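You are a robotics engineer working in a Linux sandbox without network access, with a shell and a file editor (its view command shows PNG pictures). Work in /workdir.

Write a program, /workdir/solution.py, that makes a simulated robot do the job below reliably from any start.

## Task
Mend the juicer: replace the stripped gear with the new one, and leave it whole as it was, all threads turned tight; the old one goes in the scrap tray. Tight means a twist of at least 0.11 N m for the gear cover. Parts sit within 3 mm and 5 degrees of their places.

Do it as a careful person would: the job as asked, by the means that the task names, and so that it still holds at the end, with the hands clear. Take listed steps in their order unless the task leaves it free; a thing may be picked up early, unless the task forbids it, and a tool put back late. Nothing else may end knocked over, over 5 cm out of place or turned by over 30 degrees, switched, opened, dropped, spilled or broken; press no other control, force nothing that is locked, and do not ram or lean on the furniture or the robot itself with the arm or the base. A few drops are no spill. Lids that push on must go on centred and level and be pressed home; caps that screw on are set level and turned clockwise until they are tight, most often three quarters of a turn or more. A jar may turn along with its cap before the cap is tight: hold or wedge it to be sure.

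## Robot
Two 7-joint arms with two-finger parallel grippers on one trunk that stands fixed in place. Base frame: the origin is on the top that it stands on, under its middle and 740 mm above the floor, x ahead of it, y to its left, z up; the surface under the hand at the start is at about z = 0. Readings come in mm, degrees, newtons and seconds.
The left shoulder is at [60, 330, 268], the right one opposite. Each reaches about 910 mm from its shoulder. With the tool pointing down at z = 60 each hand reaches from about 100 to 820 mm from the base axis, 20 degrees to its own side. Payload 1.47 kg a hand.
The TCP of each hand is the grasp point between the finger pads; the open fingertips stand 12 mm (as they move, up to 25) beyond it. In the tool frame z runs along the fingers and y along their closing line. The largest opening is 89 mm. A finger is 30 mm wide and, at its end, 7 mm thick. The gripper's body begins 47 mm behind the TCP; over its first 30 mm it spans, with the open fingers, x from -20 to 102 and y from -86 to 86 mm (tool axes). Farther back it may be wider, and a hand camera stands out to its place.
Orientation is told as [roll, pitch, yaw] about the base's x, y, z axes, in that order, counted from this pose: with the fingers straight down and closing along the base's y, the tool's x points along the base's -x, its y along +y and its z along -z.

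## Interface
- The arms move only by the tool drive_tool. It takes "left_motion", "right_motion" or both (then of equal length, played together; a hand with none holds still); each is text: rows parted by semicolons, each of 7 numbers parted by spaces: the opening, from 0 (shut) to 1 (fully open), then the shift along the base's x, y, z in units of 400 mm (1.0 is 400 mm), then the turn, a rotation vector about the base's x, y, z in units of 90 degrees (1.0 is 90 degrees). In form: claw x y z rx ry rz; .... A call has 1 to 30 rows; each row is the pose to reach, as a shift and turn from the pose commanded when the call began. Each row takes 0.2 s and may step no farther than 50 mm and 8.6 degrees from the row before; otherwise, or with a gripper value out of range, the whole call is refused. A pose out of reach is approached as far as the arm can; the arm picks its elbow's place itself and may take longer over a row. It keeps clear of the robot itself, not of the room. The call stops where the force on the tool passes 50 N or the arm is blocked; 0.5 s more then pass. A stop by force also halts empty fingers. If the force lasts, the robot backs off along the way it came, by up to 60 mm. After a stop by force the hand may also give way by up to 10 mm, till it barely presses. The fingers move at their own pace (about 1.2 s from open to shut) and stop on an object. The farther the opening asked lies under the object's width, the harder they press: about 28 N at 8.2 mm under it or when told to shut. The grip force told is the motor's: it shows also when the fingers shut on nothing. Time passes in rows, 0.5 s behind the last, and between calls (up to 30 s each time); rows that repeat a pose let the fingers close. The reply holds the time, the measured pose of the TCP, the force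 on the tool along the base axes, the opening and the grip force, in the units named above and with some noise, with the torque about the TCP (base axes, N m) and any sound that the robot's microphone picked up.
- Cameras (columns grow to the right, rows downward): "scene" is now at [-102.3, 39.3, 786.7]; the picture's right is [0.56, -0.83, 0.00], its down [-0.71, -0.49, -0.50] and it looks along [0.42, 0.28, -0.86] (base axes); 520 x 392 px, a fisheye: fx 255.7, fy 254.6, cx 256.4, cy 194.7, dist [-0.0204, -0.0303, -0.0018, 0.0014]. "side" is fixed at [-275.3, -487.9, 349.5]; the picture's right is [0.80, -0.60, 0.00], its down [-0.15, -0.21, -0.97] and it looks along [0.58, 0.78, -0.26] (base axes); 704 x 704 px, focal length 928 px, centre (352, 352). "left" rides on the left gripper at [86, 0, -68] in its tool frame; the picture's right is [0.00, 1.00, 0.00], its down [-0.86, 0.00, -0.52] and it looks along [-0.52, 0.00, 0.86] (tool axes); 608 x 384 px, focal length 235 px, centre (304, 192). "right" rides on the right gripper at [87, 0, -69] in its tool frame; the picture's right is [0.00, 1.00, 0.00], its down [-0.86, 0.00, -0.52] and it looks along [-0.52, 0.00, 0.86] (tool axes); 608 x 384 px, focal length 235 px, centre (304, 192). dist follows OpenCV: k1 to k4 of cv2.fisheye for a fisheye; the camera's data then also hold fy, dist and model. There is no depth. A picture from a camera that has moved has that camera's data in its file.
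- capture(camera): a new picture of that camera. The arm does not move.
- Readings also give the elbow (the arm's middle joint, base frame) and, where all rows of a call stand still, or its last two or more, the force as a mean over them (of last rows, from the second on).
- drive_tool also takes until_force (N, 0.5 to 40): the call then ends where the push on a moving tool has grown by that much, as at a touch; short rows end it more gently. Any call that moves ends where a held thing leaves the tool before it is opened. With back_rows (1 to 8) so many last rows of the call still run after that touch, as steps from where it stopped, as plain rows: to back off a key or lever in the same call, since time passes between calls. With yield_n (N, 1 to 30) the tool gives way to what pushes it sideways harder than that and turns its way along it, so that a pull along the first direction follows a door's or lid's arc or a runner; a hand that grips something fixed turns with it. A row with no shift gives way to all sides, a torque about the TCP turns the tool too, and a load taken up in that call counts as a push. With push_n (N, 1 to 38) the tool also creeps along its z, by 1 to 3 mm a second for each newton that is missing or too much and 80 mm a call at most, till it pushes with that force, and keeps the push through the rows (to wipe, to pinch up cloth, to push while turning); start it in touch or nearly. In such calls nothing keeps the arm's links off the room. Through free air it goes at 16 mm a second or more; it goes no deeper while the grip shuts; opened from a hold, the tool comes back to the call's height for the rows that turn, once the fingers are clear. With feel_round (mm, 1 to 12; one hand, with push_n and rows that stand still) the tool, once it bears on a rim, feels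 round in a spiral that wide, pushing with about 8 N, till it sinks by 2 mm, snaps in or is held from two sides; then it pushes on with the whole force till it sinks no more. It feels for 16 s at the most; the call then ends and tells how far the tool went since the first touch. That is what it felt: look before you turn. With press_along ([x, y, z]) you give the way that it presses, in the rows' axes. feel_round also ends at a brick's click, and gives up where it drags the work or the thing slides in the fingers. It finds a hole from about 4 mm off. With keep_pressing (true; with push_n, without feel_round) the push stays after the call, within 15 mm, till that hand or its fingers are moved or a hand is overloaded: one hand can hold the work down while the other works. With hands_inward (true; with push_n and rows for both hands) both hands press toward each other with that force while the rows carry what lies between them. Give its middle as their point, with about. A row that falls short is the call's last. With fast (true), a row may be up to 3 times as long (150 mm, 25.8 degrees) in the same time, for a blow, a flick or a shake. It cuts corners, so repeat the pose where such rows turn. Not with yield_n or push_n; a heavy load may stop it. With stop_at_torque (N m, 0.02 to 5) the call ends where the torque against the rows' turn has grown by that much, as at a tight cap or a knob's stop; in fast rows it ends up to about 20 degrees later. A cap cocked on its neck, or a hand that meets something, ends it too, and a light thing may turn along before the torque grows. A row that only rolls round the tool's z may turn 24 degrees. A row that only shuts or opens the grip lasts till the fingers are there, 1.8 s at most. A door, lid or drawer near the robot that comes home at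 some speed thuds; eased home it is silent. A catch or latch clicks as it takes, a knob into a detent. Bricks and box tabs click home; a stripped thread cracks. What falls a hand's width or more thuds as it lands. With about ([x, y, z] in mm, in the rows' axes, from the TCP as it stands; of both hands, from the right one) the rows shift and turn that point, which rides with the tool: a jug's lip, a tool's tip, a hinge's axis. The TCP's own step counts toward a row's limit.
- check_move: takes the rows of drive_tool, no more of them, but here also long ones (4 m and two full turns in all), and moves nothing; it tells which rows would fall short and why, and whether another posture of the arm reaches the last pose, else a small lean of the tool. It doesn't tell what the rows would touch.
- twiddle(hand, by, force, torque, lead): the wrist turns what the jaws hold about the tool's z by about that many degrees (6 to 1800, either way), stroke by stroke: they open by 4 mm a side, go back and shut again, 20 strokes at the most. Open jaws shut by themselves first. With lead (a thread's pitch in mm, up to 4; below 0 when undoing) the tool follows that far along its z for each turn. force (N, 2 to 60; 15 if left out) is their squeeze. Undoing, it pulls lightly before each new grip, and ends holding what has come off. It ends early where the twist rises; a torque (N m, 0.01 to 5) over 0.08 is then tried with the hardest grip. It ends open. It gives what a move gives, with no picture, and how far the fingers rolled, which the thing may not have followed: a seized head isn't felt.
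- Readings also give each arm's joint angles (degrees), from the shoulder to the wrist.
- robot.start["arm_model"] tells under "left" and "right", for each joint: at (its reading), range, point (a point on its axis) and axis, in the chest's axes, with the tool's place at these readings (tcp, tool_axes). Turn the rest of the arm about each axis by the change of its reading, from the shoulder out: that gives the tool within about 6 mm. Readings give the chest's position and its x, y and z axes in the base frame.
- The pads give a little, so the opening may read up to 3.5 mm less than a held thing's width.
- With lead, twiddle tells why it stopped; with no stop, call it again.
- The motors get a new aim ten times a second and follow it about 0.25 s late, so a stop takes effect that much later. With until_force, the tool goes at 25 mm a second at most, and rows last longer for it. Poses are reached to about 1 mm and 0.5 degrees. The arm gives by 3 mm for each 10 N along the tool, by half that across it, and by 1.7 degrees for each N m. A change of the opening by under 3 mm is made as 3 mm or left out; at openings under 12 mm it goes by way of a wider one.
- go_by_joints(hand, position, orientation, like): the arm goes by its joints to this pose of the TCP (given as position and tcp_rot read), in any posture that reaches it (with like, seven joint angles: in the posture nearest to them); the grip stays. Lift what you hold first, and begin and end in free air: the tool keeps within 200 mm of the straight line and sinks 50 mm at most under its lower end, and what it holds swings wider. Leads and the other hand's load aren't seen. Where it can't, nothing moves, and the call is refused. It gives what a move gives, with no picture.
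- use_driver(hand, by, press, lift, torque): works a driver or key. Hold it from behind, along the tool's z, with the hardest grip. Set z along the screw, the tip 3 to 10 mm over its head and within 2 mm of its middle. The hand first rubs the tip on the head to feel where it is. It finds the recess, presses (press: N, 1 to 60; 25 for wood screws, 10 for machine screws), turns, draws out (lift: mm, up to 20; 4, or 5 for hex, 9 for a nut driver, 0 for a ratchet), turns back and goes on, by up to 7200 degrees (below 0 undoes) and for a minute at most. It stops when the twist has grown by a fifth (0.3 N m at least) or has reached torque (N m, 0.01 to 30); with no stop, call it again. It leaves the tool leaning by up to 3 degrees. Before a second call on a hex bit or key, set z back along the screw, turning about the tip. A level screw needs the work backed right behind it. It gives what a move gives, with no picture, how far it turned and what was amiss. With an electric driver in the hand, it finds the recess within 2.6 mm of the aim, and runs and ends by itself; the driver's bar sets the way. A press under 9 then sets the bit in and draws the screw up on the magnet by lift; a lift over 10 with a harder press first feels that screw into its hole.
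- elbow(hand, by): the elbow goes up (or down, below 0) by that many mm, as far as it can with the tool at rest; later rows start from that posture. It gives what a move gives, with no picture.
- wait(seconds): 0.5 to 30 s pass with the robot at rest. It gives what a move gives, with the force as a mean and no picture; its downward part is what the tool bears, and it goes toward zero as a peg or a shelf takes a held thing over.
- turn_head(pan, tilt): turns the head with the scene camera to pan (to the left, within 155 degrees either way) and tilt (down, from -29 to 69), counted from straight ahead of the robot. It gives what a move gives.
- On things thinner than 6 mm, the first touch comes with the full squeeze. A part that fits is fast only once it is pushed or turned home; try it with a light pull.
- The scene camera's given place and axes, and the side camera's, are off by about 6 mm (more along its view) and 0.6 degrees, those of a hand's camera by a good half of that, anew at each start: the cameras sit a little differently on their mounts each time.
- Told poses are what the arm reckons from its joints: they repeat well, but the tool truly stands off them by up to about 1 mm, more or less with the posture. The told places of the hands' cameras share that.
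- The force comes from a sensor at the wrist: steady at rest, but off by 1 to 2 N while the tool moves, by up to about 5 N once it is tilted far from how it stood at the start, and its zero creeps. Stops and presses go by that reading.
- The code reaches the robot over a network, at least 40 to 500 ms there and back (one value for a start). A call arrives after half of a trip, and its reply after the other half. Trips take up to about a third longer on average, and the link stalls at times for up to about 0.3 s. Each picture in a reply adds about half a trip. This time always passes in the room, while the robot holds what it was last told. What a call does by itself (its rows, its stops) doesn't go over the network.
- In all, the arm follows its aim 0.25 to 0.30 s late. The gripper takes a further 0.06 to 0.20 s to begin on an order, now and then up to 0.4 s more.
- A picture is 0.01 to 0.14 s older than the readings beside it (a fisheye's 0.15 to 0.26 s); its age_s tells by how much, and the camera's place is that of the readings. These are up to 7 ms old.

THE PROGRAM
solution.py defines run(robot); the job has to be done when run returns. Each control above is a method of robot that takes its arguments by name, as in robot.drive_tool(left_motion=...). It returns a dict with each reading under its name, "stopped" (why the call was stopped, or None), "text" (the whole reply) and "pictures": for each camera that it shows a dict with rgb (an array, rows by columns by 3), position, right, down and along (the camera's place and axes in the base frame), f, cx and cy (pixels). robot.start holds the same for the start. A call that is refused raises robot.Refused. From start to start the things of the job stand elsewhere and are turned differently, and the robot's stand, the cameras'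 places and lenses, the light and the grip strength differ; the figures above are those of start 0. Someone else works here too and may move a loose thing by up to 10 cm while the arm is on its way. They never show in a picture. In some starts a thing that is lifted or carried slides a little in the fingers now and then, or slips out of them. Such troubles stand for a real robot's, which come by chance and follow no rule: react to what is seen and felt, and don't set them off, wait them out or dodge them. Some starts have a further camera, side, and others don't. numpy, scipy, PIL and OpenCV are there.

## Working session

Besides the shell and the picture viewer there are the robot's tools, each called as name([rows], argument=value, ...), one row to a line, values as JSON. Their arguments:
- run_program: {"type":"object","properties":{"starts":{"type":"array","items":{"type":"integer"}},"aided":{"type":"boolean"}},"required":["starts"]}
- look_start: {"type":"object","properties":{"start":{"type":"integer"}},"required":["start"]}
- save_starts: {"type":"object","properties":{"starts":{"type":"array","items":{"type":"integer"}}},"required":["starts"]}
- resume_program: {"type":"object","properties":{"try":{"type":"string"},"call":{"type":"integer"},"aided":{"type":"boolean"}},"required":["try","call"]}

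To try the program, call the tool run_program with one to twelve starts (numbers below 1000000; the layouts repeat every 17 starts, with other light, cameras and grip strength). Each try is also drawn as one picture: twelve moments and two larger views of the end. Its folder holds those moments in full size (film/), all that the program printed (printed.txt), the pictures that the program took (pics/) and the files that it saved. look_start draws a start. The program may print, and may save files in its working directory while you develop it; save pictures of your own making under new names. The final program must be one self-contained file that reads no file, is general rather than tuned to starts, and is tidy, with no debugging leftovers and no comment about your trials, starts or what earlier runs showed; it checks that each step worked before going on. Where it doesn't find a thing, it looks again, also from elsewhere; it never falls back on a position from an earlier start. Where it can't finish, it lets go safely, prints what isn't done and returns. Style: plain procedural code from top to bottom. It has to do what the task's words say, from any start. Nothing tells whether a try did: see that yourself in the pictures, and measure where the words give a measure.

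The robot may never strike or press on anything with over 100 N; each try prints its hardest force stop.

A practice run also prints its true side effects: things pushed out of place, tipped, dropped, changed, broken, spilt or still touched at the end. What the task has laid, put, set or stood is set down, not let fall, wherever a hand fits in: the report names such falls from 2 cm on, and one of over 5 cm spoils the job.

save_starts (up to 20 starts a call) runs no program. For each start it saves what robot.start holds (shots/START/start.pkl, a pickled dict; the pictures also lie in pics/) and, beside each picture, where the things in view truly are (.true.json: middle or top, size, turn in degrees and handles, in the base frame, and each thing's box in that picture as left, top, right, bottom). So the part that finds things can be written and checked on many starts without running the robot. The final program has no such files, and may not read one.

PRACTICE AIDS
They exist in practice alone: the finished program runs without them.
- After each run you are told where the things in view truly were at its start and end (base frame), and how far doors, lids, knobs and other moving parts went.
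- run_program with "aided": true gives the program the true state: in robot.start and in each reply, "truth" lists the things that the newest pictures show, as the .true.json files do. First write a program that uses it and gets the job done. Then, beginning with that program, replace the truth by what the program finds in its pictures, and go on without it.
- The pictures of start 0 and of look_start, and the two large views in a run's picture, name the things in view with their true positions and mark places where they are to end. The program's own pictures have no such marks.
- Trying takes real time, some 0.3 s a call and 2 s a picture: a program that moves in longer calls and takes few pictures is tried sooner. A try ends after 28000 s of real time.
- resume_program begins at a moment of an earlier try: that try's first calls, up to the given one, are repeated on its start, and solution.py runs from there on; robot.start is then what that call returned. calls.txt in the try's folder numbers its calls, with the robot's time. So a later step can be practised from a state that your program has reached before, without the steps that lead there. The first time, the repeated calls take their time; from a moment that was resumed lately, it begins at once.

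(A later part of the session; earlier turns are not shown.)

```bash
cd /workdir; cat src/30_room.py src/40_finding.py
```

```text
# ---------------------------------------------------------------- free space

def carve(view):
    """Nothing stands in a line of sight that ends on bare table: that bounds the height of things under it."""
    bare = cv2.morphologyEx(view['is']['table'] * view['clear'], cv2.MORPH_OPEN, np.ones((3, 3), np.uint8))
    pieces, _ = ndimage.label(bare)
    bare = bare * (np.bincount(pieces.ravel())[pieces] > 400)
    for z in LEVELS[:-1]:
        if z < view['at'][2] - 20:
            free = sample(bare, project(view, ROOM['grid'] + [0, 0, z])) > 0.99
            ROOM['top'][free] = np.minimum(ROOM['top'][free], z)
    ROOM.pop('gaps', None)


def signed_distance(free):
    inside, outside = (cv2.distanceTransform(side.astype(np.uint8), cv2.DIST_L2, 5) for side in (free, ~free))
    return np.clip(inside - outside, -200, 200) * CELL


def room_gaps():
    """For each level, the distance to things that may be taller; last, the distance to the table's edge."""
    if 'gaps' not in ROOM:
        top = ROOM['top']
        pieces, count = ndimage.label(top == 0)
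        large = np.flatnonzero(np.bincount(pieces.ravel())[1:] * CELL ** 2 > 15000) + 1
        table = np.zeros(top.shape, np.uint8)
        if len(large):
            corners = np.argwhere(np.isin(pieces, large))[:, ::-1].astype(np.int32)
            cv2.fillConvexPoly(table, cv2.convexHull(corners), 1)
        table, known = table > 0, np.zeros(top.shape, bool)
        for place, radius in ROOM['known']:
            known |= apart(ROOM['grid'], place) < radius
        layers = [((top == 0) | known) & table] + [(top <= z) | known | ~table for z in LEVELS[1:]] + [table]
        ROOM['gaps'] = np.array([signed_distance(layer) for layer in layers])
    return ROOM['gaps']


def gap_at(layer, points):
    cells = np.round((points[..., :2] - ROOM['grid'][0, 0, :2]) / CELL).astype(int).clip(0, len(ROOM['grid']) - 1)
    return room_gaps()[layer, cells[..., 0], cells[..., 1]]


def clearance(points, ignore=()):
    """The level distance from points to the nearest thing that may reach up to them."""
    gap = gap_at(np.searchsorted(LEVELS, points[..., 2], 'right').clip(1, len(LEVELS)) - 1, points)
    posts = [(place, PARTS[name]['radius'], place[2] + PARTS[name]['height'] + 10)
             for name, place in PLACES.items() if name not in ignore and name != HELD.get('name')]
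    if 'handle' in JOB and 'jug' in PLACES and 'jug' not in ignore and HELD.get('name') != 'jug':
        posts += [(PLACES['jug'] + out * heading(JOB['handle']), 16, PLACES['jug'][2] + 60)
                  for out in (HANDLE_GRIP, -SPOUT)]
    pan = heading(NOW['head pan, tilt'][0])
    posts += [(np.zeros(3), 50, 75), (55 * pan, 32, 110), (-75 * pan, 40, 110), (-15 * pan, 35, np.inf)]
    posts += [(shoulder, 70, np.inf) for shoulder in SHOULDER.values()]
    for place, radius, top in posts:
        gap = np.where(points[..., 2] < top, np.minimum(gap, apart(points, place) - radius), gap)
    return gap


def tool_points(places, yaws, points):
    """Where points given in tool axes lie with the hand at these poses."""
    x, y, z = (np.array(points, float) @ orientation(0, AIM[NOW['hand']]['pitch'], 0).T).T
    cos, sin = np.cos(np.radians(yaws))[..., None], np.sin(np.radians(yaws))[..., None]
    return places[..., None, :] + np.stack(np.broadcast_arrays(x * cos - y * sin, x * sin + y * cos, z), -1)


def hand_discs(places, yaws, opening):
    """The underside of the hand, and of what it holds, at these poses: middles of level discs, and radii."""
    discs = [(0, 0, -47, 50), (55, 0, -47, 25), (82, 0, -47, 25), (0, 0, -150, 50), (0, 0, -250, 50)]
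    for side in (-1, 1):
        discs += [(0, side * (opening / 2 + 3), fingertip(opening), 17), (0, side * (opening / 2 + 24), -15, 20)]
    if HELD:
        discs.append((*HELD['foot'] + [0, 0, SLIDE], PARTS[HELD['name']]['radius']))
    if HELD.get('name') == 'jug':
        discs.append((*HELD['foot'] + [np.sign(HELD['foot'][0]) * SPOUT, 0, SLIDE - 30], 16))
    discs = np.array(discs, float)
    return tool_points(places, yaws, discs[:, :3]), discs[:, 3]


def hand_clearance(places, yaws, opening, ignore=()):
    middles, radii = hand_discs(places, yaws, opening)
    return (clearance(middles, ignore) - radii).min(-1)


def pose_cost(places, yaws, opening, ignore=()):
    """How unfit these poses are: near things or an arm, over the table's edge, far round or far out."""
    hand = NOW['hand']
    middles, radii = hand_discs(places, yaws, opening)
    near = np.maximum(25 - hand_clearance(places, yaws, opening, ignore), 0)
    over = np.maximum(20 - (gap_at(-1, middles) - radii).min(-1), 0)
    body = tool_points(places, yaws, [(0, -86, -60), (0, 86, -60), (102, 0, -60), (0, 0, -250)])
    cramped = np.maximum(150 - apart(body, SHOULDER[other_hand()]), 0).sum(-1)
    folded = np.maximum(FOLDED - apart(places, SHOULDER[hand]), 0)
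    twist = abs(wrist_angle(hand, places, yaws))
    stretch = np.maximum(places[:, 2] - highest_reach(hand, body[:, 3]), 0)
    costs = (near + near ** 2 / 10 + 0.4 * over + 0.5 * cramped + 0.3 * folded + twist / 30
             + np.maximum(twist - 140, 0) + 5 * stretch + 500 * blocked_at(hand, places))
    for pitch, place, yaw in AIM[hand]['beyond reach']:
        costs += 500 * (pitch == AIM[hand]['pitch']) * (apart(places, place) < 60) * (abs(wrap(yaws - yaw)) < 25)
    return np.where(near < 60, costs, np.inf)


def highest_reach(hand, place):
    return 21 + np.sqrt(np.maximum(640 ** 2 - (apart(place, SHOULDER[hand]) - 76) ** 2, 0))


def route(place, yaw, opening):
    """Stops that lead to a pose over the things between. A held part is carried no higher than need be."""
    hand = NOW['hand']
    here, yaw_here = AIM[hand]['place'], AIM[hand]['yaw']
    yaw = unwound(hand, place, yaw)
    legs = int(np.clip(np.ceil(max(apart(here, place) / 32, abs(yaw - yaw_here) / 22)), 1, 10))
    line, yaws = np.linspace(here, place, 4 * legs + 1), np.linspace(yaw_here, yaw, 4 * legs + 1)
    lowest = min(here[2], place[2])
    heights = np.arange(lowest, max(lowest, min(highest_reach(hand, line).min(), 380)) + 1, 8)
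    ways = np.array([line * [1, 1, 0] + [0, 0, z] for z in heights])
    gaps = hand_clearance(ways, yaws, max(opening, AIM[hand]['opening']))
    needed = heights[np.argmax(gaps >= np.minimum(gaps.max(0) - 2, 14), axis=0)]
    needed = ndimage.maximum_filter1d(needed, 9)[::4]
    if not HELD:
        needed = np.maximum(needed, line[::4, 2])
    needed = np.minimum(np.maximum.accumulate(needed), np.maximum.accumulate(needed[::-1])[::-1])
    needed[[0, -1]] = np.maximum(needed[[0, -1]], line[[0, -1], 2])
    return [(at_height(stop, z), turn) for stop, z, turn in zip(line[::4], needed, yaws[::4])] + [(place, yaw)]


def hand_opening():
    return PARTS[HELD['name']]['width'] if HELD else AIM[NOW['hand']]['opening']


def note_beyond_reach(place, yaw):
    aim = AIM[NOW['hand']]
    aim['beyond reach'].append((aim['pitch'], place, yaw))


def blocked_at(hand, places):
    """Whether the arm has met something on its way to about these places."""
    return sum(apart(places, where) < 90 for where in AIM[hand]['blocked']) > 0


def hard_to_reach(places, margin=0.0):
    """Whether the working hand has to lean to get down at these places."""
    hand = NOW['hand']
    refusals = sum(apart(places, where) < 20 + margin for pitch, where, _ in AIM[hand]['beyond reach'] if not pitch)
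    return ((apart(places, SHOULDER[other_hand()]) < 170 + margin) | (apart(places, SHOULDER[hand]) > 680 - margin)
            | (refusals > 1))


def back_off():
    """Moves a hand that is near the other arm's shoulder straight away from it, if that way is free."""
    aim, shoulder = AIM[NOW['hand']], SHOULDER[other_hand()]
    for rise in (0, 40):
        away = at_height(70 * heading(bearing(shoulder, aim['place'])), rise)
        way = np.linspace(aim['place'], aim['place'] + away, 8)
        gaps = hand_clearance(way + [0, 0, SLIDE if HELD else 0], np.array(aim['yaw']), hand_opening())
        if apart(aim['place'], shoulder) < 240 and gaps.min() > min(gaps[0], 0) - 2:
            drive([(way[-1], aim['yaw'])])
            return


def travel(place, yaw, opening=None, leeway=0.0):
    """Brings the working hand to a pose, or within leeway of it, over whatever lies between."""
    stopped = drive(route(place, yaw, opening or hand_opening()), opening)
    if stopped == 'out of reach':
        if np.linalg.norm(AIM[NOW['hand']]['place'] - place) < leeway:
            return
        note_beyond_reach(place, yaw)
        back_off()
    elif stopped and 'arm was blocked' in stopped:
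        AIM[NOW['hand']]['blocked'].append(place)
    if stopped:
        raise Trouble('the hand was stopped on its way: ' + stopped)


def turning_cost(yaws, liked):
    turns = abs(wrap(yaws - liked))
    return turns / 25 + 3 * (turns > 1)


def choose_pose(options, over, opening, ignore=(), extra_cost=0.0):
    """The best of these (place, yaw) that the arm can come down to from that height, or None."""
    places, yaws = (np.array(column, float) for column in zip(*options))
    costs = pose_cost(places, yaws, opening, ignore) + extra_cost
    for _ in range(6):
        best = np.argmin(costs)
        if not np.isfinite(costs[best]):
            break
        stops = route(at_height(places[best], over or places[best][2]), yaws[best], opening)
        if first_refused(stops + [(places[best], stops[-1][1])], opening) is None:
            return places[best], yaws[best]
        costs[(apart(places, places[best]) < 60) & (abs(wrap(yaws - yaws[best])) < 25)] = np.inf
    return None


def draw_back():
    """Draws the hand into open space before the arm's shoulder: first straight, then turning."""
    hand = NOW['hand']
    aim = AIM[hand]
    middle = (aim['place'] + SHOULDER[hand] + 420 * heading(INWARD[hand] * 40)) / 2
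    middle = at_height(middle, max(hand_height(), 280))
    back_off()
    drive(route(middle, aim['yaw'], hand_opening()))
    drive([(aim['place'], unwound(hand, middle, bearing(SHOULDER[hand], middle) + 180))])


def clear_the_way(place):
    """Turns the head's foot away from a place near it, and draws the hand back."""
    draw_back()
    side = bearing(np.zeros(3), place)
    if apart(place, np.zeros(3)) < 220 and abs(wrap(side - NOW['head pan, tilt'][0])) < 65:
        order('turn_head', pan=float(side - np.sign(side) * 75), tilt=60.0)


def lean_to(pitch):
    if AIM[NOW['hand']]['pitch'] != pitch:
        draw_back()
        set_pitch(pitch)


def reach_pose(options, over, opening, ignore=(), extra_cost=0.0):
    """Like choose_pose, but makes room if there is no way at first."""
    pose = choose_pose(options, over, opening, ignore, extra_cost)
    if pose is None:
        clear_the_way(options[0][0])
        pose = choose_pose(options, over, opening, ignore, extra_cost)
    if pose is None:
        note_beyond_reach(*options[0])
        raise Trouble('the hand cannot get there')
    return pose


def hand_place(foot, yaw):
    """Where the TCP has to be for the held part's foot to be at this place."""
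    return foot - orientation(0, AIM[NOW['hand']]['pitch'], yaw) @ HELD['foot']


def free_spots(name):
    """Poses that set the held part down on bare table, and what speaks against each."""
    hand, part = NOW['hand'], PARTS[name]
    feet = ROOM['grid'][::3, ::3].reshape(-1, 3)
    room = clearance(feet) - part['radius']
    for other, space in (('base', 85), ('new gear', 55), ('old gear', 55), ('tray', 75)):
        if other in PLACES and other != name:
            room = np.minimum(room, apart(feet, PLACES[other]) - space - part['radius'])
    hands = SHOULDER if name in SMALL_GEARS or hand != JOB['main hand'] else [hand]
    reach = np.array([apart(feet, SHOULDER[each]) for each in hands])
    fit = (room > 6) & (reach > 260).all(0) & (reach < 640).all(0) & (feet[:, 0] > 60) & ~hard_to_reach(feet, 30)
    feet, room = feet[fit], room[fit]
    if not len(feet):
        raise Trouble('no bare table in reach for the ' + name)
    here = AIM[hand]['place']
    shares = np.linspace(0.15, 1, 18)[:, None]
    way = clearance(at_height(here, 190) + (feet - at_height(here, 0))[:, None] * shares, list(PLACES)).min(1)
    costs = (1.5 * np.maximum(30 - room, 0) + apart(feet, PLACES['base']) / 12
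             + 0.6 * np.maximum(part['radius'] + 45 - way, 0) + 0.2 * np.maximum(130 - gap_at(-1, feet), 0))
    options, extra = [], []
    for i in np.argsort(costs)[:250]:
        for yaw in AIM[hand]['yaw'] + np.arange(-150, 181, 30):
            place = hand_place(feet[i], yaw)
            if 250 < apart(place, SHOULDER[hand]) < 640:
                options.append((place + [0, 0, 0.5], yaw))
                extra.append(costs[i] + abs(wrap(yaw - AIM[hand]['yaw'])) / 20)
    return options, np.array(extra)


def other_hand():
    return 'left' if NOW['hand'] == 'right' else 'right'


def park(hand):
    """Lifts an arm high to its own side and turns its shoulder's housing away from the work."""
    working, NOW['hand'] = NOW.get('hand'), hand
    outward = -INWARD[hand] * bearing(SHOULDER[hand], AIM[hand]['place'])
    high = at_height(SHOULDER[hand] + 340 * heading(-INWARD[hand] * outward), 580)
    aim = AIM[hand]
    drive([(at_height(aim['place'], max(aim['place'][2], min(380, highest_reach(hand, aim['place'])))), aim['yaw']),
           (high, aim['yaw'])], pace=45)
    swings = np.arange(outward, 76, 5)
    tips = np.array([SHOULDER[hand] + 350 * heading(-INWARD[hand] * swing) for swing in swings]).reshape(-1, 3)
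    outward = max(swings[(gap_at(-1, tips) > 90) | (swings < 15)], default=outward)
    wrist = np.clip(NOW[hand + '_joint angles'][6], -160, 160)
    go_to_posture(hand, [-150, 5, min(150 - outward, 170), 52, 0, 128, wrist])
    NOW['hand'] = working


def change_hands():
    """Parks the working arm and brings the other one out."""
    lean_to(0.0)
    park(NOW['hand'])
    hand = NOW['hand'] = other_hand()
    joints = NOW[hand + '_joint angles']
    go_to_posture(hand, [joints[0] + joints[2], -8, 0, 62, 0, 127, joints[6]])
    front = at_height(SHOULDER[hand] + 400 * heading(INWARD[hand] * 30), 380)
    yaw = unwound(hand, front, bearing(SHOULDER[hand], front) + 180)
    drive([(at_height(front, 540), yaw), (front, yaw)], pace=45)


# ---------------------------------------------------------------- finding things

def held_foot():
    place, turn = tool_pose(NOW['hand'])
    return place + turn @ HELD['foot']


def look(camera=None):
    """A new view from a camera; that of the working hand if none is named."""
    camera = camera or NOW['hand']
    view = make_view(order('capture', camera=camera)['pictures'][camera], camera)
    if HELD and camera == NOW['hand']:
        part = PARTS[HELD['name']]
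        blank(view, held_foot() + np.vstack([ring(part['radius'] + 8, z, 24) for z in (-8, part['height'])]))
    carve(view)
    return view


def look_from(place, yaw, offsets, opening=None):
    """A view from the first spot that the hand gets to of those at these offsets from place, along its yaw."""
    spots, width = [place + offset * heading(yaw) for offset in offsets], opening or hand_opening()
    spot = next((spot for spot in spots[:-1] if first_refused(route(spot, yaw, width), width) is None), spots[-1])
    travel(spot, yaw, opening, 30.0)
    return look()


def colour_share(view, colour, points):
    """The share of these points, as far as they are seen, that have this colour."""
    pixels = project(view, points)[None]
    seen = sample(view['clear'], pixels)
    return (sample(view['is'][colour], pixels) * seen).sum() / max(seen.sum(), 1)


def sightings(view, name, foot_z, centre, span):
    """Places in a view that have the colour and size of a thing, best first, as (score, foot)."""
    colour, radius, z = PARTS[name]['patch']
    alone = foot_z < 40 and colour in ('white', 'grey', 'dark')
    found = patches(view, colour, radius, foot_z + z, centre, span, 'table' if alone else None)
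    if name == 'jug' and 'cone' in BUILT:
        found = sorted(((score * (0.4 + colour_share(view, 'white', place + ring(10, 19))), place)
                        for score, place in found), key=lambda sighting: -sighting[0])
    return [(score, at_height(place, foot_z)) for score, place in found
            if min(apart(place, shoulder) for shoulder in SHOULDER.values()) > 100]


def fit_upright(view, name, guess):
    """Fits a part that stands upright near a place: (share of its contour found, foot)."""
    if name in SMALL_GEARS:
        share, foot = fit_gear(view, guess, 12.0)
        return share - 0.15, foot
    share, foot = fit_part(view, PARTS[name]['shape'], guess, 12.0, 2.0 if MOUNT[view['camera']].any() else 9.0)
    return share, fit_part(view, PARTS[name]['shape'], at_height(foot, guess[2]), 3.0)[1]


def taken(name, foot):
    """Whether a part cannot stand at this place on the table, because another thing does."""
    others = [other for other in PLACES if other != name and not (other == 'tray' and name in SMALL_GEARS)]
    return foot[2] < 40 and name != 'base' and any(
        apart(foot, PLACES[other]) < 0.9 * PARTS[other]['radius'] for other in others)


def recognise(view, name, near, span=130.0, heights=None):
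    """The foot of a part that stands upright within span of near, at its height or one of these; or None."""
    colour, radius, z = PARTS[name]['patch']
    marks = ring(0.72 * radius, z)
    best, found = 0.45, None
    for height in heights or [near[2]]:
        for guess in [at_height(near, height)] + [foot for _, foot in sightings(view, name, height, near, span)[:3]]:
            share, foot = fit_upright(view, name, guess)
            if share > best and colour_share(view, colour, foot + marks) > 0.5 and not taken(name, foot):
                best, found = share, foot
            if best > 0.7:
                break
    return found


def pin_direction(view, base):
    """The way from the open juicer's axis to the small gear's pin, told by the brass pinion beside it; or None."""
    found = [place for _, place in patches(view, 'brass', 4.6, 65, base, 45) if abs(apart(place, base) - 33.4) < 3]
    if len(found) != 1:
        return None
    grid = plane(found[0], 7, 0.5, 65)
    brass = sample(view['is']['brass'], project(view, grid)) * (apart(grid, found[0]) < 7)
    return bearing(base, (grid * brass[..., None]).sum((0, 1)) / brass.sum()) - PINION_ANGLE


def handle_direction(view, foot):
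    """The way that the jug's handle points, or None. It is an orange bar with no orange beside or beyond it."""
    angles = np.arange(0, 360, 0.5)
    open_view = dict(view, clear=view['clear'].copy())
    blank(open_view, foot + np.vstack([ring(63, 51), ring(63, 73)]))
    orange = cv2.morphologyEx(view['is']['orange'].astype(np.uint8), cv2.MORPH_OPEN, np.ones((3, 3), np.uint8))
    shares = []
    for line in (HANDLE_LINE, ((108, 40), (111, 40), (114, 40))):
        pixels = project(view, foot + np.stack([ring(radius, z, len(angles)) for radius, z in line], 1))
        seen = sample(open_view['clear'], pixels)
        share = (sample(orange, pixels) * seen).sum(1) / np.maximum(seen.sum(1), 3)
        shares.append(ndimage.gaussian_filter1d(share, 2, mode='wrap'))
    bar, beyond = shares
    score = bar - (np.roll(bar, 17) + np.roll(bar, -17) + beyond) / 2
    peak = np.argmax(ndimage.uniform_filter1d(score, 9, mode='wrap'))
    if score[peak] < 0.45:
        return None
    around = np.arange(peak - 16, peak + 17)
    weights = np.maximum(bar[around % len(angles)] - 0.3, 0)
    return wrap(0.5 * (around @ weights) / weights.sum())


def look_round():
    """Views from the next of some high places over the table."""
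    hand = NOW['hand']
    swing, reach, pan = LOOKOUTS[ROOM['lookouts'] % len(LOOKOUTS)]
    ROOM['lookouts'] += 1
    place = at_height(SHOULDER[hand] + reach * heading(INWARD[hand] * swing), 380)
    if gap_at(-1, place) > 60 or swing > 0:
        drive(route(place, INWARD[hand] * swing + 180, hand_opening()))
    if ROOM['lookouts'] > 1:
        order('turn_head', pan=float(INWARD[hand] * pan), tilt=60.0)
    return [look('scene'), look()]


def missed_at(name, place):
    """Whether a close look has already shown that the thing is not at this place."""
    return any(name == sought and apart(place, where) < 40 for sought, where in ROOM['misses'])


def search(name, foot_z, views):
    """Looks for a thing all over the table, in these views and then from other places. Gives its rough foot."""
    for more in [views] + [None] * len(LOOKOUTS):
        found = [(score, foot) for view in more or look_round()
                 for score, foot in sightings(view, name, foot_z, np.array([300.0, 0.0, 0.0]), 520)
                 if score > 0.57 and gap_at(-1, foot) > 0 and not missed_at(name, foot) and not taken(name, foot)]
        if found:
            return max(found, key=lambda sighting: sighting[0])[1]
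    ROOM['misses'].clear()
    raise Trouble('the %s is nowhere to be seen' % name)


def pile_of(name):
    """A part with all that stands in one pile with it."""
    if name == 'old gear' and apart(PLACES[name], PLACES['tray']) < 50:
        return [name, 'tray']
    return list(BUILT) if name in BUILT else [name]


def top_of(names):
    return max(PLACES[name][2] + PARTS[name]['height'] for name in names)


def look_height(name):
    """A height of the TCP from which a part is seen whole in front of the fingers."""
    return max(PLACES[name][2] + PARTS[name]['patch'][2] + 95, top_of(pile_of(name)) + 45, 160 if name in BUILT else 0)


def grip_height(name):
    lowest = COVER_GRIP if name == 'cover' and name in BUILT else 0
    return max(PLACES[name][2] + PARTS[name]['grip'] + (4 if AIM[NOW['hand']]['pitch'] else 0), lowest)


def note_place(name, foot):
    """Notes where a part was seen. If the juicer was shifted, all that is on it went along."""
    if name in BUILT and name not in SMALL_GEARS and apart(foot, PLACES[name]) > 4:
        shift = at_height(foot - PLACES[name], 0)
        for each in BUILT:
            PLACES[each] = PLACES[each] + shift
    PLACES[name] = foot


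def hover_over(name):
    """Brings the hand over a part, turned so that it has room to come down round it."""
    foot, opening, over = PLACES[name], PARTS[name]['opening'], look_height(name)
    lean_to(LEAN if name not in BUILT + ['jug'] and hard_to_reach(foot) else 0.0)
    pile = pile_of(name)
    liked = ROOM['yaws'].get(pile[0], AIM[NOW['hand']]['yaw'])
    yaws = liked + np.arange(0, 360, 15)
    low = at_height(foot, over if name in ('base', 'jug') else grip_height(name))
    _, yaw = reach_pose([(low, yaw) for yaw in yaws], over, opening, pile, turning_cost(yaws, liked))
    ROOM['yaws'][pile[0]] = yaw
    travel(at_height(foot, over), yaw, opening)


def examine(name):
    """Goes over a part and fixes its place by the hand's camera. Gives the view."""
    hand = NOW['hand']
    for _ in range(4):
        hover_over(name)
        view = look()
        foot = recognise(view, name, PLACES[name])
        if foot is None:
            set_height(min(hand_height() + 110, highest_reach(hand, AIM[hand]['place'])))
            view, foot = None, recognise(look(), name, PLACES[name], 200)
        if foot is None:
            break
        note_place(name, foot)
        if view and apart(foot, AIM[hand]['place']) < 20:
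            return view
    ROOM['misses'].append((name, PLACES[name]))
    raise Trouble('the %s is not where it was' % name)


def find_handle():
    """Looks straight down on the jug from several sides, till two views agree on which way its handle points."""
    foot, first, directions = PLACES['jug'], AIM[NOW['hand']]['yaw'], []
    for turn in (0, 70, -70, 140, -140):
        poses = [(at_height(foot + 60 * heading(yaw), look_height('jug') + rise), yaw)
                 for rise in (50, 0) for yaw in first + turn + np.arange(0, 360, 30)]
        costs = np.array([abs(wrap(yaw - first - turn)) / 8 - place[2] / 25 for place, yaw in poses])
        travel(*reach_pose(poses, None, hand_opening(), pile_of('jug'), costs))
        view = look()
        direction = handle_direction(view, foot)
        if direction is not None:
            agreeing = [each for each in directions if abs(wrap(each - direction)) < 4]
            if agreeing:
                JOB['handle'] = direction + wrap(agreeing[0] - direction) / 2
                return view
            directions.append(direction)
    raise Trouble('the handle of the jug is not to be seen')


def landmarks(view, name, foot):
    """What a view shows of a part near a place, in the form of edge_points; None if it is not made out."""
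    if name in SMALL_GEARS:
        share, seen = fit_gear(view, foot, 16.0)
        bore = np.tile([0.0, 0.0, BORE_HEIGHT], (20, 1))
        marks = bore, np.tile(np.eye(2), (10, 1)), project(view, seen + bore), len(bore)
    else:
        share, seen = fit_part(view, PARTS[name]['shape'], foot, 16.0, 9.0)
        marks = edge_points(view, PARTS[name]['shape'], seen, 2.0)
    return marks if share > 0.5 else None


def views_round(name):
    """Views of a part from several sides and heights."""
    hand = NOW['hand']
    foot, yaw, low = PLACES[name], AIM[hand]['yaw'], look_height(name)
    high = min(low + 70, highest_reach(hand, foot) - 5)
    turns = [turn for turn in (-100, -70, -40, 0, 40, 70, 100)
             if turn == 0 or abs(wrist_angle(hand, foot, yaw) - turn) < 160
             and hand_clearance(at_height(foot, low), np.array(yaw + turn), 40, pile_of(name)) > 0]
    views = []
    for turn, z, aside in ((0, low, 0), (turns[0], low, 0), (turns[0] / 2, high, 35), (turns[-1] / 2, high, -35),
                           (turns[-1], low, 0)):
        drive([(at_height(foot + aside * heading(yaw + turn + 90), z), yaw + turn)])
        views.append(look())
    return views


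def calibrate(name):
    """Finds how the hand's camera sits on its mount, from several views of one part."""
    hand = NOW['hand']
    give = np.r_[[0.2] * 3, [2.0] * 3, 0, 0]
    for _ in range(3):
        examine(name)
        views, z = views_round(name), PLACES[name][2]
        guess = np.r_[MOUNT[hand], PLACES[name][:2]]
        for _ in range(2):
            found = [(view, landmarks(view, name, at_height(guess[6:], z))) for view in views]
            found = [(view, marks) for view, marks in found if marks is not None]
            guess = least_squares(lambda x: np.concatenate(
                [misfit(view, at_height(x[6:], z), marks, x[:6]) for view, marks in found] + [x * give]),
                guess, loss='soft_l1', f_scale=0.3).x
            MOUNT[hand] = guess[:6]
        foot = at_height(guess[6:], z)
        shares = [(abs(misfit(view, foot, marks)) < 0.9).sum() / marks[3] for view, marks in found]
        if len(shares) > 2 and min(shares) > 0.5:
            note_place(name, foot)
            return
        MOUNT[hand] = np.zeros(6)
    raise Trouble('the %s is not made out well enough from close by' % name)
```

```bash
cd /workdir; cat src/50_job.py
```

```text
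# ---------------------------------------------------------------- picking up and setting down

def over_handle():
    """Brings the hand over the jug's handle, in line with it. Gives the pose for the grip."""
    hand, opening = NOW['hand'], PARTS['jug']['opening']
    lean_to(0.0)
    for _ in range(3):
        foot, handle, over = PLACES['jug'], JOB['handle'], look_height('jug')
        place = at_height(foot + HANDLE_GRIP * heading(handle), grip_height('jug'))
        _, yaw = reach_pose([(place, handle), (place, handle + 180)], over, opening, pile_of('jug'), np.array([0, 15]))
        offsets = (-36, 0) if abs(wrap(yaw - handle)) < 90 else (76, 50, 25)
        view = look_from(at_height(place, over), yaw, offsets, opening)
        seen = recognise(view, 'jug', foot)
        direction = None if seen is None else handle_direction(view, seen)
        if direction is None:
            break
        note_place('jug', seen)
        JOB['handle'] = direction
        if abs(wrap(direction - handle)) < 8 and apart(seen, foot) < 20:
            return (at_height(seen + HANDLE_GRIP * heading(direction), place[2]),
                    AIM[hand]['yaw'] + wrap(direction - handle))
    del JOB['handle']
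    raise Trouble('the handle of the jug is not where it was')


def note_pin(view, gear):
    """Notes where the open base stands and, if the gear sits on the pin, which way that lies from its axis."""
    base = recognise(view, 'base', at_height(PLACES[gear] - PIN_RADIUS * heading(JOB['pin']), 0))
    if base is None:
        raise Trouble('the open base is not made out')
    PLACES['base'] = base
    if abs(apart(base, PLACES[gear]) - PIN_RADIUS) < 2.5:
        JOB['pin'] = bearing(base, PLACES[gear])
    else:
        BUILT.remove(gear)


def grip(name):
    """Finds a part, comes down round it and shuts the fingers on it."""
    hand, opening = NOW['hand'], PARTS[name]['opening']
    if name == 'jug':
        place, yaw = over_handle()
    else:
        view = examine(name)
        place, yaw = at_height(PLACES[name], grip_height(name)), AIM[hand]['yaw']
        if name == 'old gear' and name in BUILT:
            note_pin(view, name)
    over = AIM[hand]['place'][2]
    above = min(top_of(pile_of(name)) + fingertip(opening) + 6, over)
    drive([(at_height(place, over), yaw), (at_height(place, above), yaw)], opening)
    stopped = feel_down(place[2] - 3, 2.0, 2.5) if name in SMALL_GEARS else feel_down(place[2], 5.0, 4.0)
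    if stopped == 'out of reach':
        note_beyond_reach(place, yaw)
    if bool(stopped) != (name in SMALL_GEARS) or hand_height() > place[2] + 3.5:
        raise Trouble('the fingers did not come down round the ' + name)
    shut_on(name)


def holding(name):
    return abs(NOW[NOW['hand'] + '_width'] - PARTS[name]['width']) < 3.5


def shut_on(name):
    hand = NOW['hand']
    unloaded = {'no load': np.array(NOW[hand + '_force']), 'no twist': NOW[hand + '_moment'][2]}
    set_fingers(0)
    if not holding(name):
        raise Trouble('the fingers did not shut on the ' + name)
    place, turn = tool_pose(hand)
    HELD.update(unloaded, name=name, foot=(PLACES[name] - place) @ turn * [1, 0, 1])


def check_hold():
    if not holding(HELD['name']):
        raise Trouble('the %s left the fingers' % HELD['name'])


def lift():
    """Draws the held part straight up, off whatever it sits on. A jug that hangs on the shaft is put back."""
    hand, name, foot, height = NOW['hand'], HELD['name'], held_foot(), hand_height()
    seated = name in BUILT
    if seated:
        BUILT.remove(name)
    clear = top_of(BUILT) if apart(foot, PLACES['base']) < 70 else 0
    if foot[2] < clear + 10:
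        stopped = set_height(height + clear + 18 - foot[2], pace=5.0, until_force=9.0, settle=0)
        check_hold()
        if seated and name == 'jug' and apart(NOW[hand + '_force'], HELD['no load']) > 1.0:
            feel_down(height, 5.0, 4.0)
            BUILT.append(name)
            let_go(PARTS[name]['seat'])
            raise Trouble('the jug hangs on the shaft')
        if stopped and held_foot()[2] < clear + 10:
            raise Trouble('the %s does not come up: %s' % (name, stopped))


def let_go(foot_z):
    """Opens the fingers round the part where it stands, and draws them up off it."""
    name = HELD['name']
    PLACES[name] = at_height(held_foot(), foot_z)
    if name == 'jug':
        JOB['handle'] = bearing(PLACES[name], AIM[NOW['hand']]['place'])
    set_fingers(PARTS[name]['opening'])
    HELD.clear()
    set_height(look_height(name), pace=20.0)


def set_down(place, yaw, floor):
    """Carries the held part to a pose at which it stands on a level floor, and leaves it there."""
    name = HELD['name']
    travel(place + [0, 0, 22], yaw)
    check_hold()
    touched = feel_down(place[2] - 8)
    check_hold()
    if not touched or hand_height() > place[2] + 16 and not HELD.get('hangs low'):
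        HELD['hangs low'] = True
        ROOM['top'][apart(ROOM['grid'], held_foot()) < PARTS[name]['radius']] = LEVELS[2]
        ROOM.pop('gaps', None)
        raise Trouble('the %s did not come to stand' % name)
    let_go(floor)


def put_aside():
    options, costs = free_spots(HELD['name'])
    set_down(*reach_pose(options, options[0][0][2] + 60, hand_opening(), (), costs), 0.0)


def put_in_tray():
    """Carries the held gear to the tray, makes sure of where that stands and sets the gear down in its middle."""
    liked = AIM[NOW['hand']]['yaw']
    yaws = liked + np.arange(0, 360, 15)
    for _ in range(3):
        floor = at_height(PLACES['tray'], TRAY_FLOOR)
        place, yaw = reach_pose([(hand_place(floor, yaw), yaw) for yaw in yaws], 170, hand_opening(), ['tray'],
                                turning_cost(yaws, liked))
        found = sightings(look_from(at_height(place, 170), yaw, (25, 0)), 'tray', 0, floor, 160)
        check_hold()
        PLACES['tray'] = found[0][1] if found and found[0][0] > 0.57 else search('tray', 0, [look('scene')])
        if apart(PLACES['tray'], floor) < 30:
            set_down(hand_place(at_height(PLACES['tray'], TRAY_FLOOR), yaw), yaw, TRAY_FLOOR)
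            return
    raise Trouble('the tray does not stay in its place')


# ---------------------------------------------------------------- the cover's thread

def stroke_range():
    """The yaws between which the hand can turn over the cover: the best stretch, about half a turn at the most."""
    hand, opening = NOW['hand'], PARTS['cover']['opening']
    place, yaw = AIM[hand]['place'], AIM[hand]['yaw']
    ends = []
    for way in (-1, 1):
        turns = way * np.arange(15, 200, 15)
        turns = turns[abs(wrist_angle(hand, place, yaw) - turns) < 168]
        refused = first_refused([(place, yaw)] + [(place, yaw + turn) for turn in turns], opening)
        turns = np.r_[0, turns][:None if refused is None else max(refused - 1, 1)]
        gaps = hand_clearance(np.tile(place, (len(turns), 1)), yaw + turns, opening, BUILT)
        narrow = np.flatnonzero(gaps < min(8, gaps[0] - 2))
        ends.append(turns[narrow[0] - 1] if len(narrow) else turns[-1])
    middle = np.clip(wrist_angle(hand, place, yaw), ends[0], ends[1])
    start = max(ends[0], min(middle - 97.5, ends[1] - 195))
    end = min(ends[1], start + 195)
    if end - start < 30:
        raise Trouble('there is no room to turn the cover')
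    return [yaw + start, yaw + end]


def cover_height():
    """Where the cover's foot stands on its thread."""
    return PARTS['cover']['seat'] + THREAD_LEAD * np.clip(JOB['undone'], 0, THREAD_TURN) / 360


def regrip_cover(yaw, undoing=False):
    """Opens the fingers, turns the hand to this yaw and shuts them on the cover's knob again, centred and deep."""
    hand = NOW['hand']
    note_place('cover', at_height(held_foot(), cover_height()))
    set_fingers(PARTS['cover']['opening'])
    HELD.clear()
    height = COVER_GRIP + (0 if undoing else 0.5 + 0.4 * (cover_height() - PARTS['cover']['seat']))
    set_height(height, settle=0)
    if drive([(AIM[hand]['place'], yaw)], turn_pace=22.0):
        raise Trouble('the hand cannot turn over the cover')
    share, foot = fit_part(look(), PARTS['cover']['shape'], PLACES['cover'], 6.0, 2.0)
    if share < 0.5:
        raise Trouble('the cover is not under the hand')
    note_place('cover', foot)
    drive([(at_height(foot, height), yaw)])
    shut_on('cover')


def twist_felt():
    return NOW[NOW['hand'] + '_moment'][2] - HELD['no twist']


def turn_cover(by, **options):
    """Turns the gripped cover; above 0 undoes it. Tells whether its twist stopped the turn.

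    A light push follows the thread and keeps the juicer on its feet. The hand yields to sideways loads,
    which would make the juicer creep over the table. If the arm gets no farther, the strokes are shortened.
    """
    hand, count = NOW['hand'], int(np.ceil(abs(by) / 24))
    for _ in range(count):
        yaw, load = AIM[hand]['yaw'], np.clip(NOW[hand + '_force'] - HELD['no load'], -5, 5)
        place = AIM[hand]['place'] + at_height(GIVE * load, 0)
        stopped = drive([(place, yaw + by / count)], push_n=THREAD_PUSH, **options)
        JOB['undone'] += AIM[hand]['yaw'] - yaw
        check_hold()
        if stopped and 'torque' not in stopped:
            JOB['stroke'][int(by > 0)] = AIM[hand]['yaw'] - 10 * np.sign(by)
            if JOB['stroke'][1] - JOB['stroke'][0] < 30:
                raise Trouble('there is no room to turn the cover')
            break
        if stopped or by < 0 and twist_felt() > 0.08:
            return True
    return False


def unscrew():
    """Turns the gripped cover back, stroke by stroke, till a light pull takes it off."""
    hand = NOW['hand']
    JOB['stroke'] = stroke_range()
    while JOB['undone'] < THREAD_TURN + 400:
        if JOB['undone'] >= THREAD_TURN:
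            height = AIM[hand]['place'][2]
            if not set_height(height + 7, pace=1.0, until_force=THREAD_PUSH + 6) and NOW[hand + '_force'][2] > -3:
                set_height(height + 18, pace=4.0, until_force=6.0)
                drive([(AIM[hand]['place'], unwound(hand, AIM[hand]['place'], ROOM['yaws']['base']))], turn_pace=15.0)
                return
            set_height(height)
        (start, end), turn = JOB['stroke'], max(THREAD_TURN + 25 - JOB['undone'], 30)
        if end - AIM[hand]['yaw'] < min(turn, 0.8 * (end - start)):
            regrip_cover(start, undoing=True)
        if turn_cover(min(end - AIM[hand]['yaw'], turn), stop_at_torque=0.8):
            raise Trouble('the cover does not turn')
    raise Trouble('the cover does not come off')


def screw_tight():
    """Turns the gripped cover down its thread, at last in small steps with the twist read at rest, till it is tight."""
    hand = NOW['hand']
    JOB['stroke'] = stroke_range()
    regrip_cover(JOB['stroke'][1])
    twists, stiff = [], False
    while JOB['undone'] > -400:
        room = AIM[hand]['yaw'] - JOB['stroke'][0]
        if room < (3 if twists else 20):
            regrip_cover(JOB['stroke'][1])
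        elif JOB['undone'] > 75 and not stiff:
            stiff = turn_cover(-min(room, JOB['undone'] - 60), stop_at_torque=0.2)
        else:
            turn_cover(-2.5 if stiff or twists else -6.0, settle=2)
            twist = twist_felt()
            stiff = twist > 0.04
            twists += [twist] if twist > TIGHT else []
            if sum(each > TIGHT + 0.04 for each in twists) > 2 or len(twists) > 7:
                if JOB['undone'] > 150:
                    raise Trouble('the cover jams on its thread')
                JOB['undone'], JOB['twist'] = 0.0, sorted(twists)[-2]
                return
    raise Trouble('the cover does not get tight')


# ---------------------------------------------------------------- building up

def widest_on_top():
    """The uppermost wide part of the juicer: the one by which it is found."""
    return next(name for name in ('jug', 'cover', 'base') if name in BUILT)


def seat_of(name):
    """Where a part's foot belongs."""
    axis = PLACES[widest_on_top()]
    if name in SMALL_GEARS:
        axis = axis + PIN_RADIUS * heading(JOB['pin'])
    return at_height(axis, cover_height() if name == 'cover' else PARTS[name]['seat'])


def look_at_seat(yaw, over):
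    """With a part in the hand, makes sure of where the juicer stands and how it is turned."""
    top = widest_on_top()
    for _ in range(3):
        foot = PLACES[top]
        view = look_from(at_height(foot, max(over, look_height(top))), yaw, (60, 40, 20, 0))
        check_hold()
        seen = recognise(view, top, foot)
        if seen is None:
            break
        note_place(top, seen)
        if apart(seen, foot) < 15:
            pin = pin_direction(view, seen) if top == 'base' else None
            if pin is not None and abs(wrap(pin - JOB['pin'])) > 4.5:
                JOB['pin'] = pin
            return
    raise Trouble('the juicer is not where it was')


def bring_to_seat():
    """Carries the held part to the juicer and lowers it home over its pin or shaft.

    The cover is on its neck, a few mm over its thread, when the palm touches the top of the shaft.
    """
    hand, name = NOW['hand'], HELD['name']
    over = top_of(BUILT) + 12 + SLIDE + HELD['foot'][2]
    liked = JOB['pin'] + (0 if HELD['foot'][0] > 0 else 180) if name == 'jug' else ROOM['yaws']['base']
    yaws = liked + np.arange(0, 1 if name == 'jug' else 360, 15)
    _, yaw = reach_pose([(hand_place(seat_of(name), yaw), yaw) for yaw in yaws], over, hand_opening(), BUILT,
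                        turning_cost(yaws, liked))
    if name != 'jug':
        look_at_seat(yaw, over)
    place = hand_place(seat_of(name), yaw)
    travel(at_height(place, over), yaw)
    check_hold()
    home = place[2] + PARTS[name]['slack']
    touched = feel_down(place[2] - 6)
    for remedy in ('push', 'feel', 'push', 'feel'):
        check_hold()
        if not touched or not home < hand_height() < place[2] + 22:
            break
        if remedy == 'push':
            set_height(hand_height(), push_n=8.0, settle=5)
        else:
            set_height(hand_height(), feel_round=3.0, push_n=6.0)
        set_height(hand_height() + 1.5)
        touched = NOW[hand + '_force'][2] > 3 or feel_down(place[2] - 6)
    check_hold()
    if not touched or hand_height() > home:
        raise Trouble('the %s does not go home' % name)
    PLACES[name] = seat_of(name)
    BUILT.append(name)
    note_place(name, at_height(held_foot(), PLACES[name][2]))


def strainer_askew():
    """Feels for the strainer's floor on both sides of the shaft. Tells whether it stands too high."""
    foot = PLACES['jug']
    hover_over('jug')
    set_height(foot[2] + STRAINER_TOUCH + 25, pace=20.0, settle=0)
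    feel_down(foot[2] + STRAINER_TOUCH - 5)
    askew = hand_height() > foot[2] + STRAINER_TOUCH + 3
    set_height(look_height('jug'), pace=20.0)
    return askew


def reseat_strainer(side):
    """Lifts the strainer a little by its wall, on about this side, and lowers it into the jug again."""
    foot, height = PLACES['jug'], PLACES['jug'][2] + STRAINER_GRIP
    poses = [(at_height(foot + STRAINER_WALL * heading(side + turn), height), side + turn + across)
             for turn in (0, 30, -30, 60, -60) for across in (90, -90)]
    place, yaw = reach_pose(poses, look_height('jug'), 24, BUILT, np.arange(len(poses)) // 2 * 3.0)
    travel(place + [0, 0, 50], yaw, 24)
    feel_down(height)
    if 2 < set_fingers(0) < 9:
        set_height(height + 14, pace=4.0, until_force=6.0)
        feel_down(height - 10)
    set_fingers(24)
    set_height(look_height('jug'), pace=20.0)


def level_strainer():
    """Makes sure that the strainer sits level in the jug on the juicer."""
    for side in (0, 180, 90, 270):
        examine('jug')
        if not strainer_askew():
            return
        reseat_strainer(JOB['pin'] + side)
    raise Trouble('the strainer sits askew')


def fitted(name):
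    """Whether a part is on the juicer as it has to be in the end."""
    if name == 'cover':
        return name in BUILT and JOB['undone'] == 0 and JOB['twist'] >= TIGHT
    if name == 'jug':
        return name in BUILT and 'handle' in JOB and abs(wrap(JOB['handle'] - JOB['pin'])) < 3.5
    return name in BUILT


# ---------------------------------------------------------------- mishaps

def check_part(name):
    """Looks at a part from close by and notes whether it sits on the juicer or lies in the tray."""
    if name == BUILT[-1] == 'jug':
        level_strainer()
    view = examine(name)
    if name == 'old gear':
        JOB['scrapped'] = colour_share(view, 'red', PLACES[name] + ring(22, 0)) > 0.6
    if name in SMALL_GEARS and name in BUILT:
        note_pin(view, name)
    if name == 'jug':
        direction = handle_direction(view, PLACES[name])
        if 'handle' not in JOB or direction is not None and abs(wrap(direction - JOB['handle'])) > 10:
            find_handle()
        elif direction is not None:
            JOB['handle'] = direction


def find_again(name):
    """Looks for a part that is not where it was thought to be: on the juicer, in the tray or on the table."""
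    hand, near = NOW['hand'], PLACES[name]
    if name in BUILT and not missed_at(name, near):
        return
    heights = [0.0] + ([seat_of(name)[2]] if apart(near, PLACES['base']) < 130 else [])
    set_height(min(330, highest_reach(hand, AIM[hand]['place'])))
    foot = recognise(look(), name, near, 220, heights)
    if foot is None:
        foot = search(name, 0, [look('scene')])
    if name in BUILT and foot[2] < 40:
        BUILT.remove(name)
    elif name not in BUILT and foot[2] > 40 and apart(foot, seat_of(name)) < 5:
        PLACES[name] = foot
        BUILT.append(name)
    note_place(name, foot)
    if name == 'jug':
        JOB.pop('handle', None)


def free_the_hand():
    """Sets down what the hand still holds, or opens it where the part is fast, and draws it up."""
    hand = NOW['hand']
    if HELD and holding(HELD['name']):
        name = HELD['name']
        if name == 'cover' and name in BUILT:
            let_go(cover_height())
        else:
            lift()
            put_aside()
        return
    opening = PARTS[HELD['name']]['opening'] if HELD else max(AIM[hand]['opening'], NOW[hand + '_width'] + 8)
    if HELD:
        PLACES[HELD['name']] = at_height(held_foot(), 0)
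    HELD.clear()
    set_fingers(opening)
    set_height(max(hand_height(), min(310, highest_reach(hand, AIM[hand]['place']))), pace=20.0)


def recover(name):
    """After a mishap with a part: frees the hand, and finds the part and the juicer again."""
    free_the_hand()
    find_again(name)
    check_part(name)
    if name not in BUILT and NOW['hand'] == JOB['main hand']:
        examine(widest_on_top())


# ---------------------------------------------------------------- the job

def awkwardness(hand, place):
    reach = apart(place, SHOULDER[hand])
    return max(FOLDED - reach, 0) + 4 * max(reach - 645, 0) + abs(reach - 520) / 50


def can_fetch(hand, name):
    farthest = 690 if name in ('tray', 'jug') else 770
    return 180 < apart(PLACES[name], SHOULDER[hand]) < farthest and not blocked_at(hand, PLACES[name])


def find_juicer(views):
    """Finds the juicer, picks the hand for the job, parks the other one and measures the juicer from close by."""
    juicer = search('jug', PARTS['jug']['seat'], views)
    for name in BUILT:
        PLACES[name] = at_height(juicer, PARTS[name]['seat'])
    ROOM['known'] = [(juicer, 85)]
    ROOM.pop('gaps', None)
    main = min(SHOULDER, key=lambda hand: awkwardness(hand, juicer))
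    if 'main hand' not in JOB:
        NOW['hand'] = main
        park(other_hand())
    elif main != NOW['hand']:
        change_hands()
    JOB['main hand'] = main
    views[:] = [look('scene')]
    calibrate('jug')
    for name in BUILT:
        PLACES[name] = at_height(PLACES['jug'], PARTS[name]['seat'])
    views.append(find_handle())
    JOB['pin'] = JOB['handle']
    PLACES['old gear'] = seat_of('old gear')


def find_loose(name, views):
    PLACES[name] = search(name, 0, views)
    ROOM['known'].append((PLACES[name], PARTS[name]['radius'] + 12))
    ROOM.pop('gaps', None)


def insist(step, *arguments):
    """Does a step that may safely be repeated, up to three times over."""
    for _ in range(2):
        try:
            return step(*arguments)
        except Trouble:
            pass
    return step(*arguments)


def survey():
    """Finds the juicer, the new gear and the tray."""
    views = [make_view(NOW['pictures'][camera], camera) for camera in ('scene', 'left', 'right')]
    for view in views:
        carve(view)
    NOW['hand'] = min(SHOULDER, key=lambda hand: abs(AIM[hand]['place'][1]))
    insist(find_juicer, views)
    for name in ('new gear', 'tray'):
        insist(find_loose, name, views)


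def next_move():
    """The part to handle next and where it has to go; None when the job is done."""
    if 'new gear' not in BUILT and not can_fetch(JOB['main hand'], 'new gear'):
        return 'new gear', 'table'
    if 'old gear' in BUILT[:-1]:
        return BUILT[-1], 'table'
    if not JOB['scrapped']:
        return 'old gear', 'tray'
    return next(((name, 'base') for name in ASSEMBLY if not fitted(name)), None)


def pick_hand(name, goal):
    """Sets that hand to work which can fetch the part and, if possible, bring it to its goal with ease."""
    costs = {hand: 35.0 * (hand != JOB['main hand']) for hand in SHOULDER if can_fetch(hand, name)}
    if not costs:
        raise Trouble('neither hand reaches the ' + name)
    if goal == 'tray':
        for hand in costs:
            costs[hand] += awkwardness(hand, PLACES[name]) + awkwardness(hand, PLACES[goal])
            costs[hand] += 0 if can_fetch(hand, goal) else 2000
    if NOW['hand'] != min(costs, key=costs.get):
        change_hands()
    if not MOUNT[NOW['hand']].any():
        calibrate(name)


def move(name, goal):
    """Brings a part to the table, the tray or the base, and checks that it is there."""
    pick_hand(name, goal)
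    grip(name)
    on_thread = name == 'cover' and name in BUILT
    if on_thread and (goal == 'table' or JOB['undone'] > 150):
        unscrew()
        on_thread = False
    if not on_thread:
        lift()
        upright = not AIM[NOW['hand']]['pitch']
        if upright and goal == 'base' and NOW['hand'] == JOB['main hand']:
            bring_to_seat()
        elif upright and goal == 'tray' and can_fetch(NOW['hand'], 'tray'):
            put_in_tray()
        else:
            put_aside()
    if name == 'cover' and HELD:
        JOB['undone'] = min(JOB['undone'], THREAD_TURN)
        screw_tight()
    if HELD:
        let_go(PARTS[name]['seat'])
    check_part(name)


def mend():
    """Works part by part. After a mishap, the part in question is found again before the work goes on."""
    survey()
    name, lost, mishaps = None, False, 0
    for _ in range(40):
        try:
            if lost:
                recover(name)
            if not next_move():
                return
            lost, (name, goal) = False, next_move()
            move(name, goal)
        except Trouble:
            lost, mishaps = True, mishaps + 1
            if mishaps > 12:
                raise
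    raise Trouble('the parts do not stay in their places')


def leave():
    """Leaves the work with an empty hand, drawn up. A part with no way to a free spot is lowered where it is."""
    try:
        insist(free_the_hand)
    except Trouble:
        if HELD:
            feel_down(HELD['foot'][2] - 10)
            let_go(held_foot()[2])


def report():
    missing = [name for name in ASSEMBLY if not fitted(name)]
    if not JOB['scrapped']:
        print('Not done: the stripped gear is not in the scrap tray.')
    if missing:
        print('Not done: not fitted or not tight: %s.' % ', '.join(missing))
    if JOB['scrapped'] and not missing:
        print('Done. The gear cover took a twist of %.2f N m.' % JOB['twist'])


def run(robot):
    for table in (NOW, AIM, ROOM, PLACES, HELD, JOB):
        table.clear()
    NOW.update(robot.start, robot=robot)
    MOUNT.update({camera: np.zeros(6) for camera in ('scene', 'left', 'right')})
    for hand in SHOULDER:
        place, turn = tool_pose(hand)
        AIM[hand] = dict(place=place, turn=turn, pitch=0.0, yaw=NOW[hand + '_tcp_rot'][2], opening=FULL_OPENING)
        AIM[hand].update({'beyond reach': [], 'blocked': []})
    grid = plane((250, 0), 800, CELL, 0)
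    ROOM.update(grid=grid, top=np.full(grid.shape[:2], float(LEVELS[-1])), known=[], yaws={}, misses=[],
                lookouts=0)
    BUILT[:] = ['base', 'old gear', 'drive gear', 'cover', 'jug', 'cone']
    JOB.update(undone=0.0, twist=0.0, scrapped=False)
    for step in (mend, leave):
        try:
            step()
        except Trouble as trouble:
            print('Stopped because %s.' % trouble)
    report()
```

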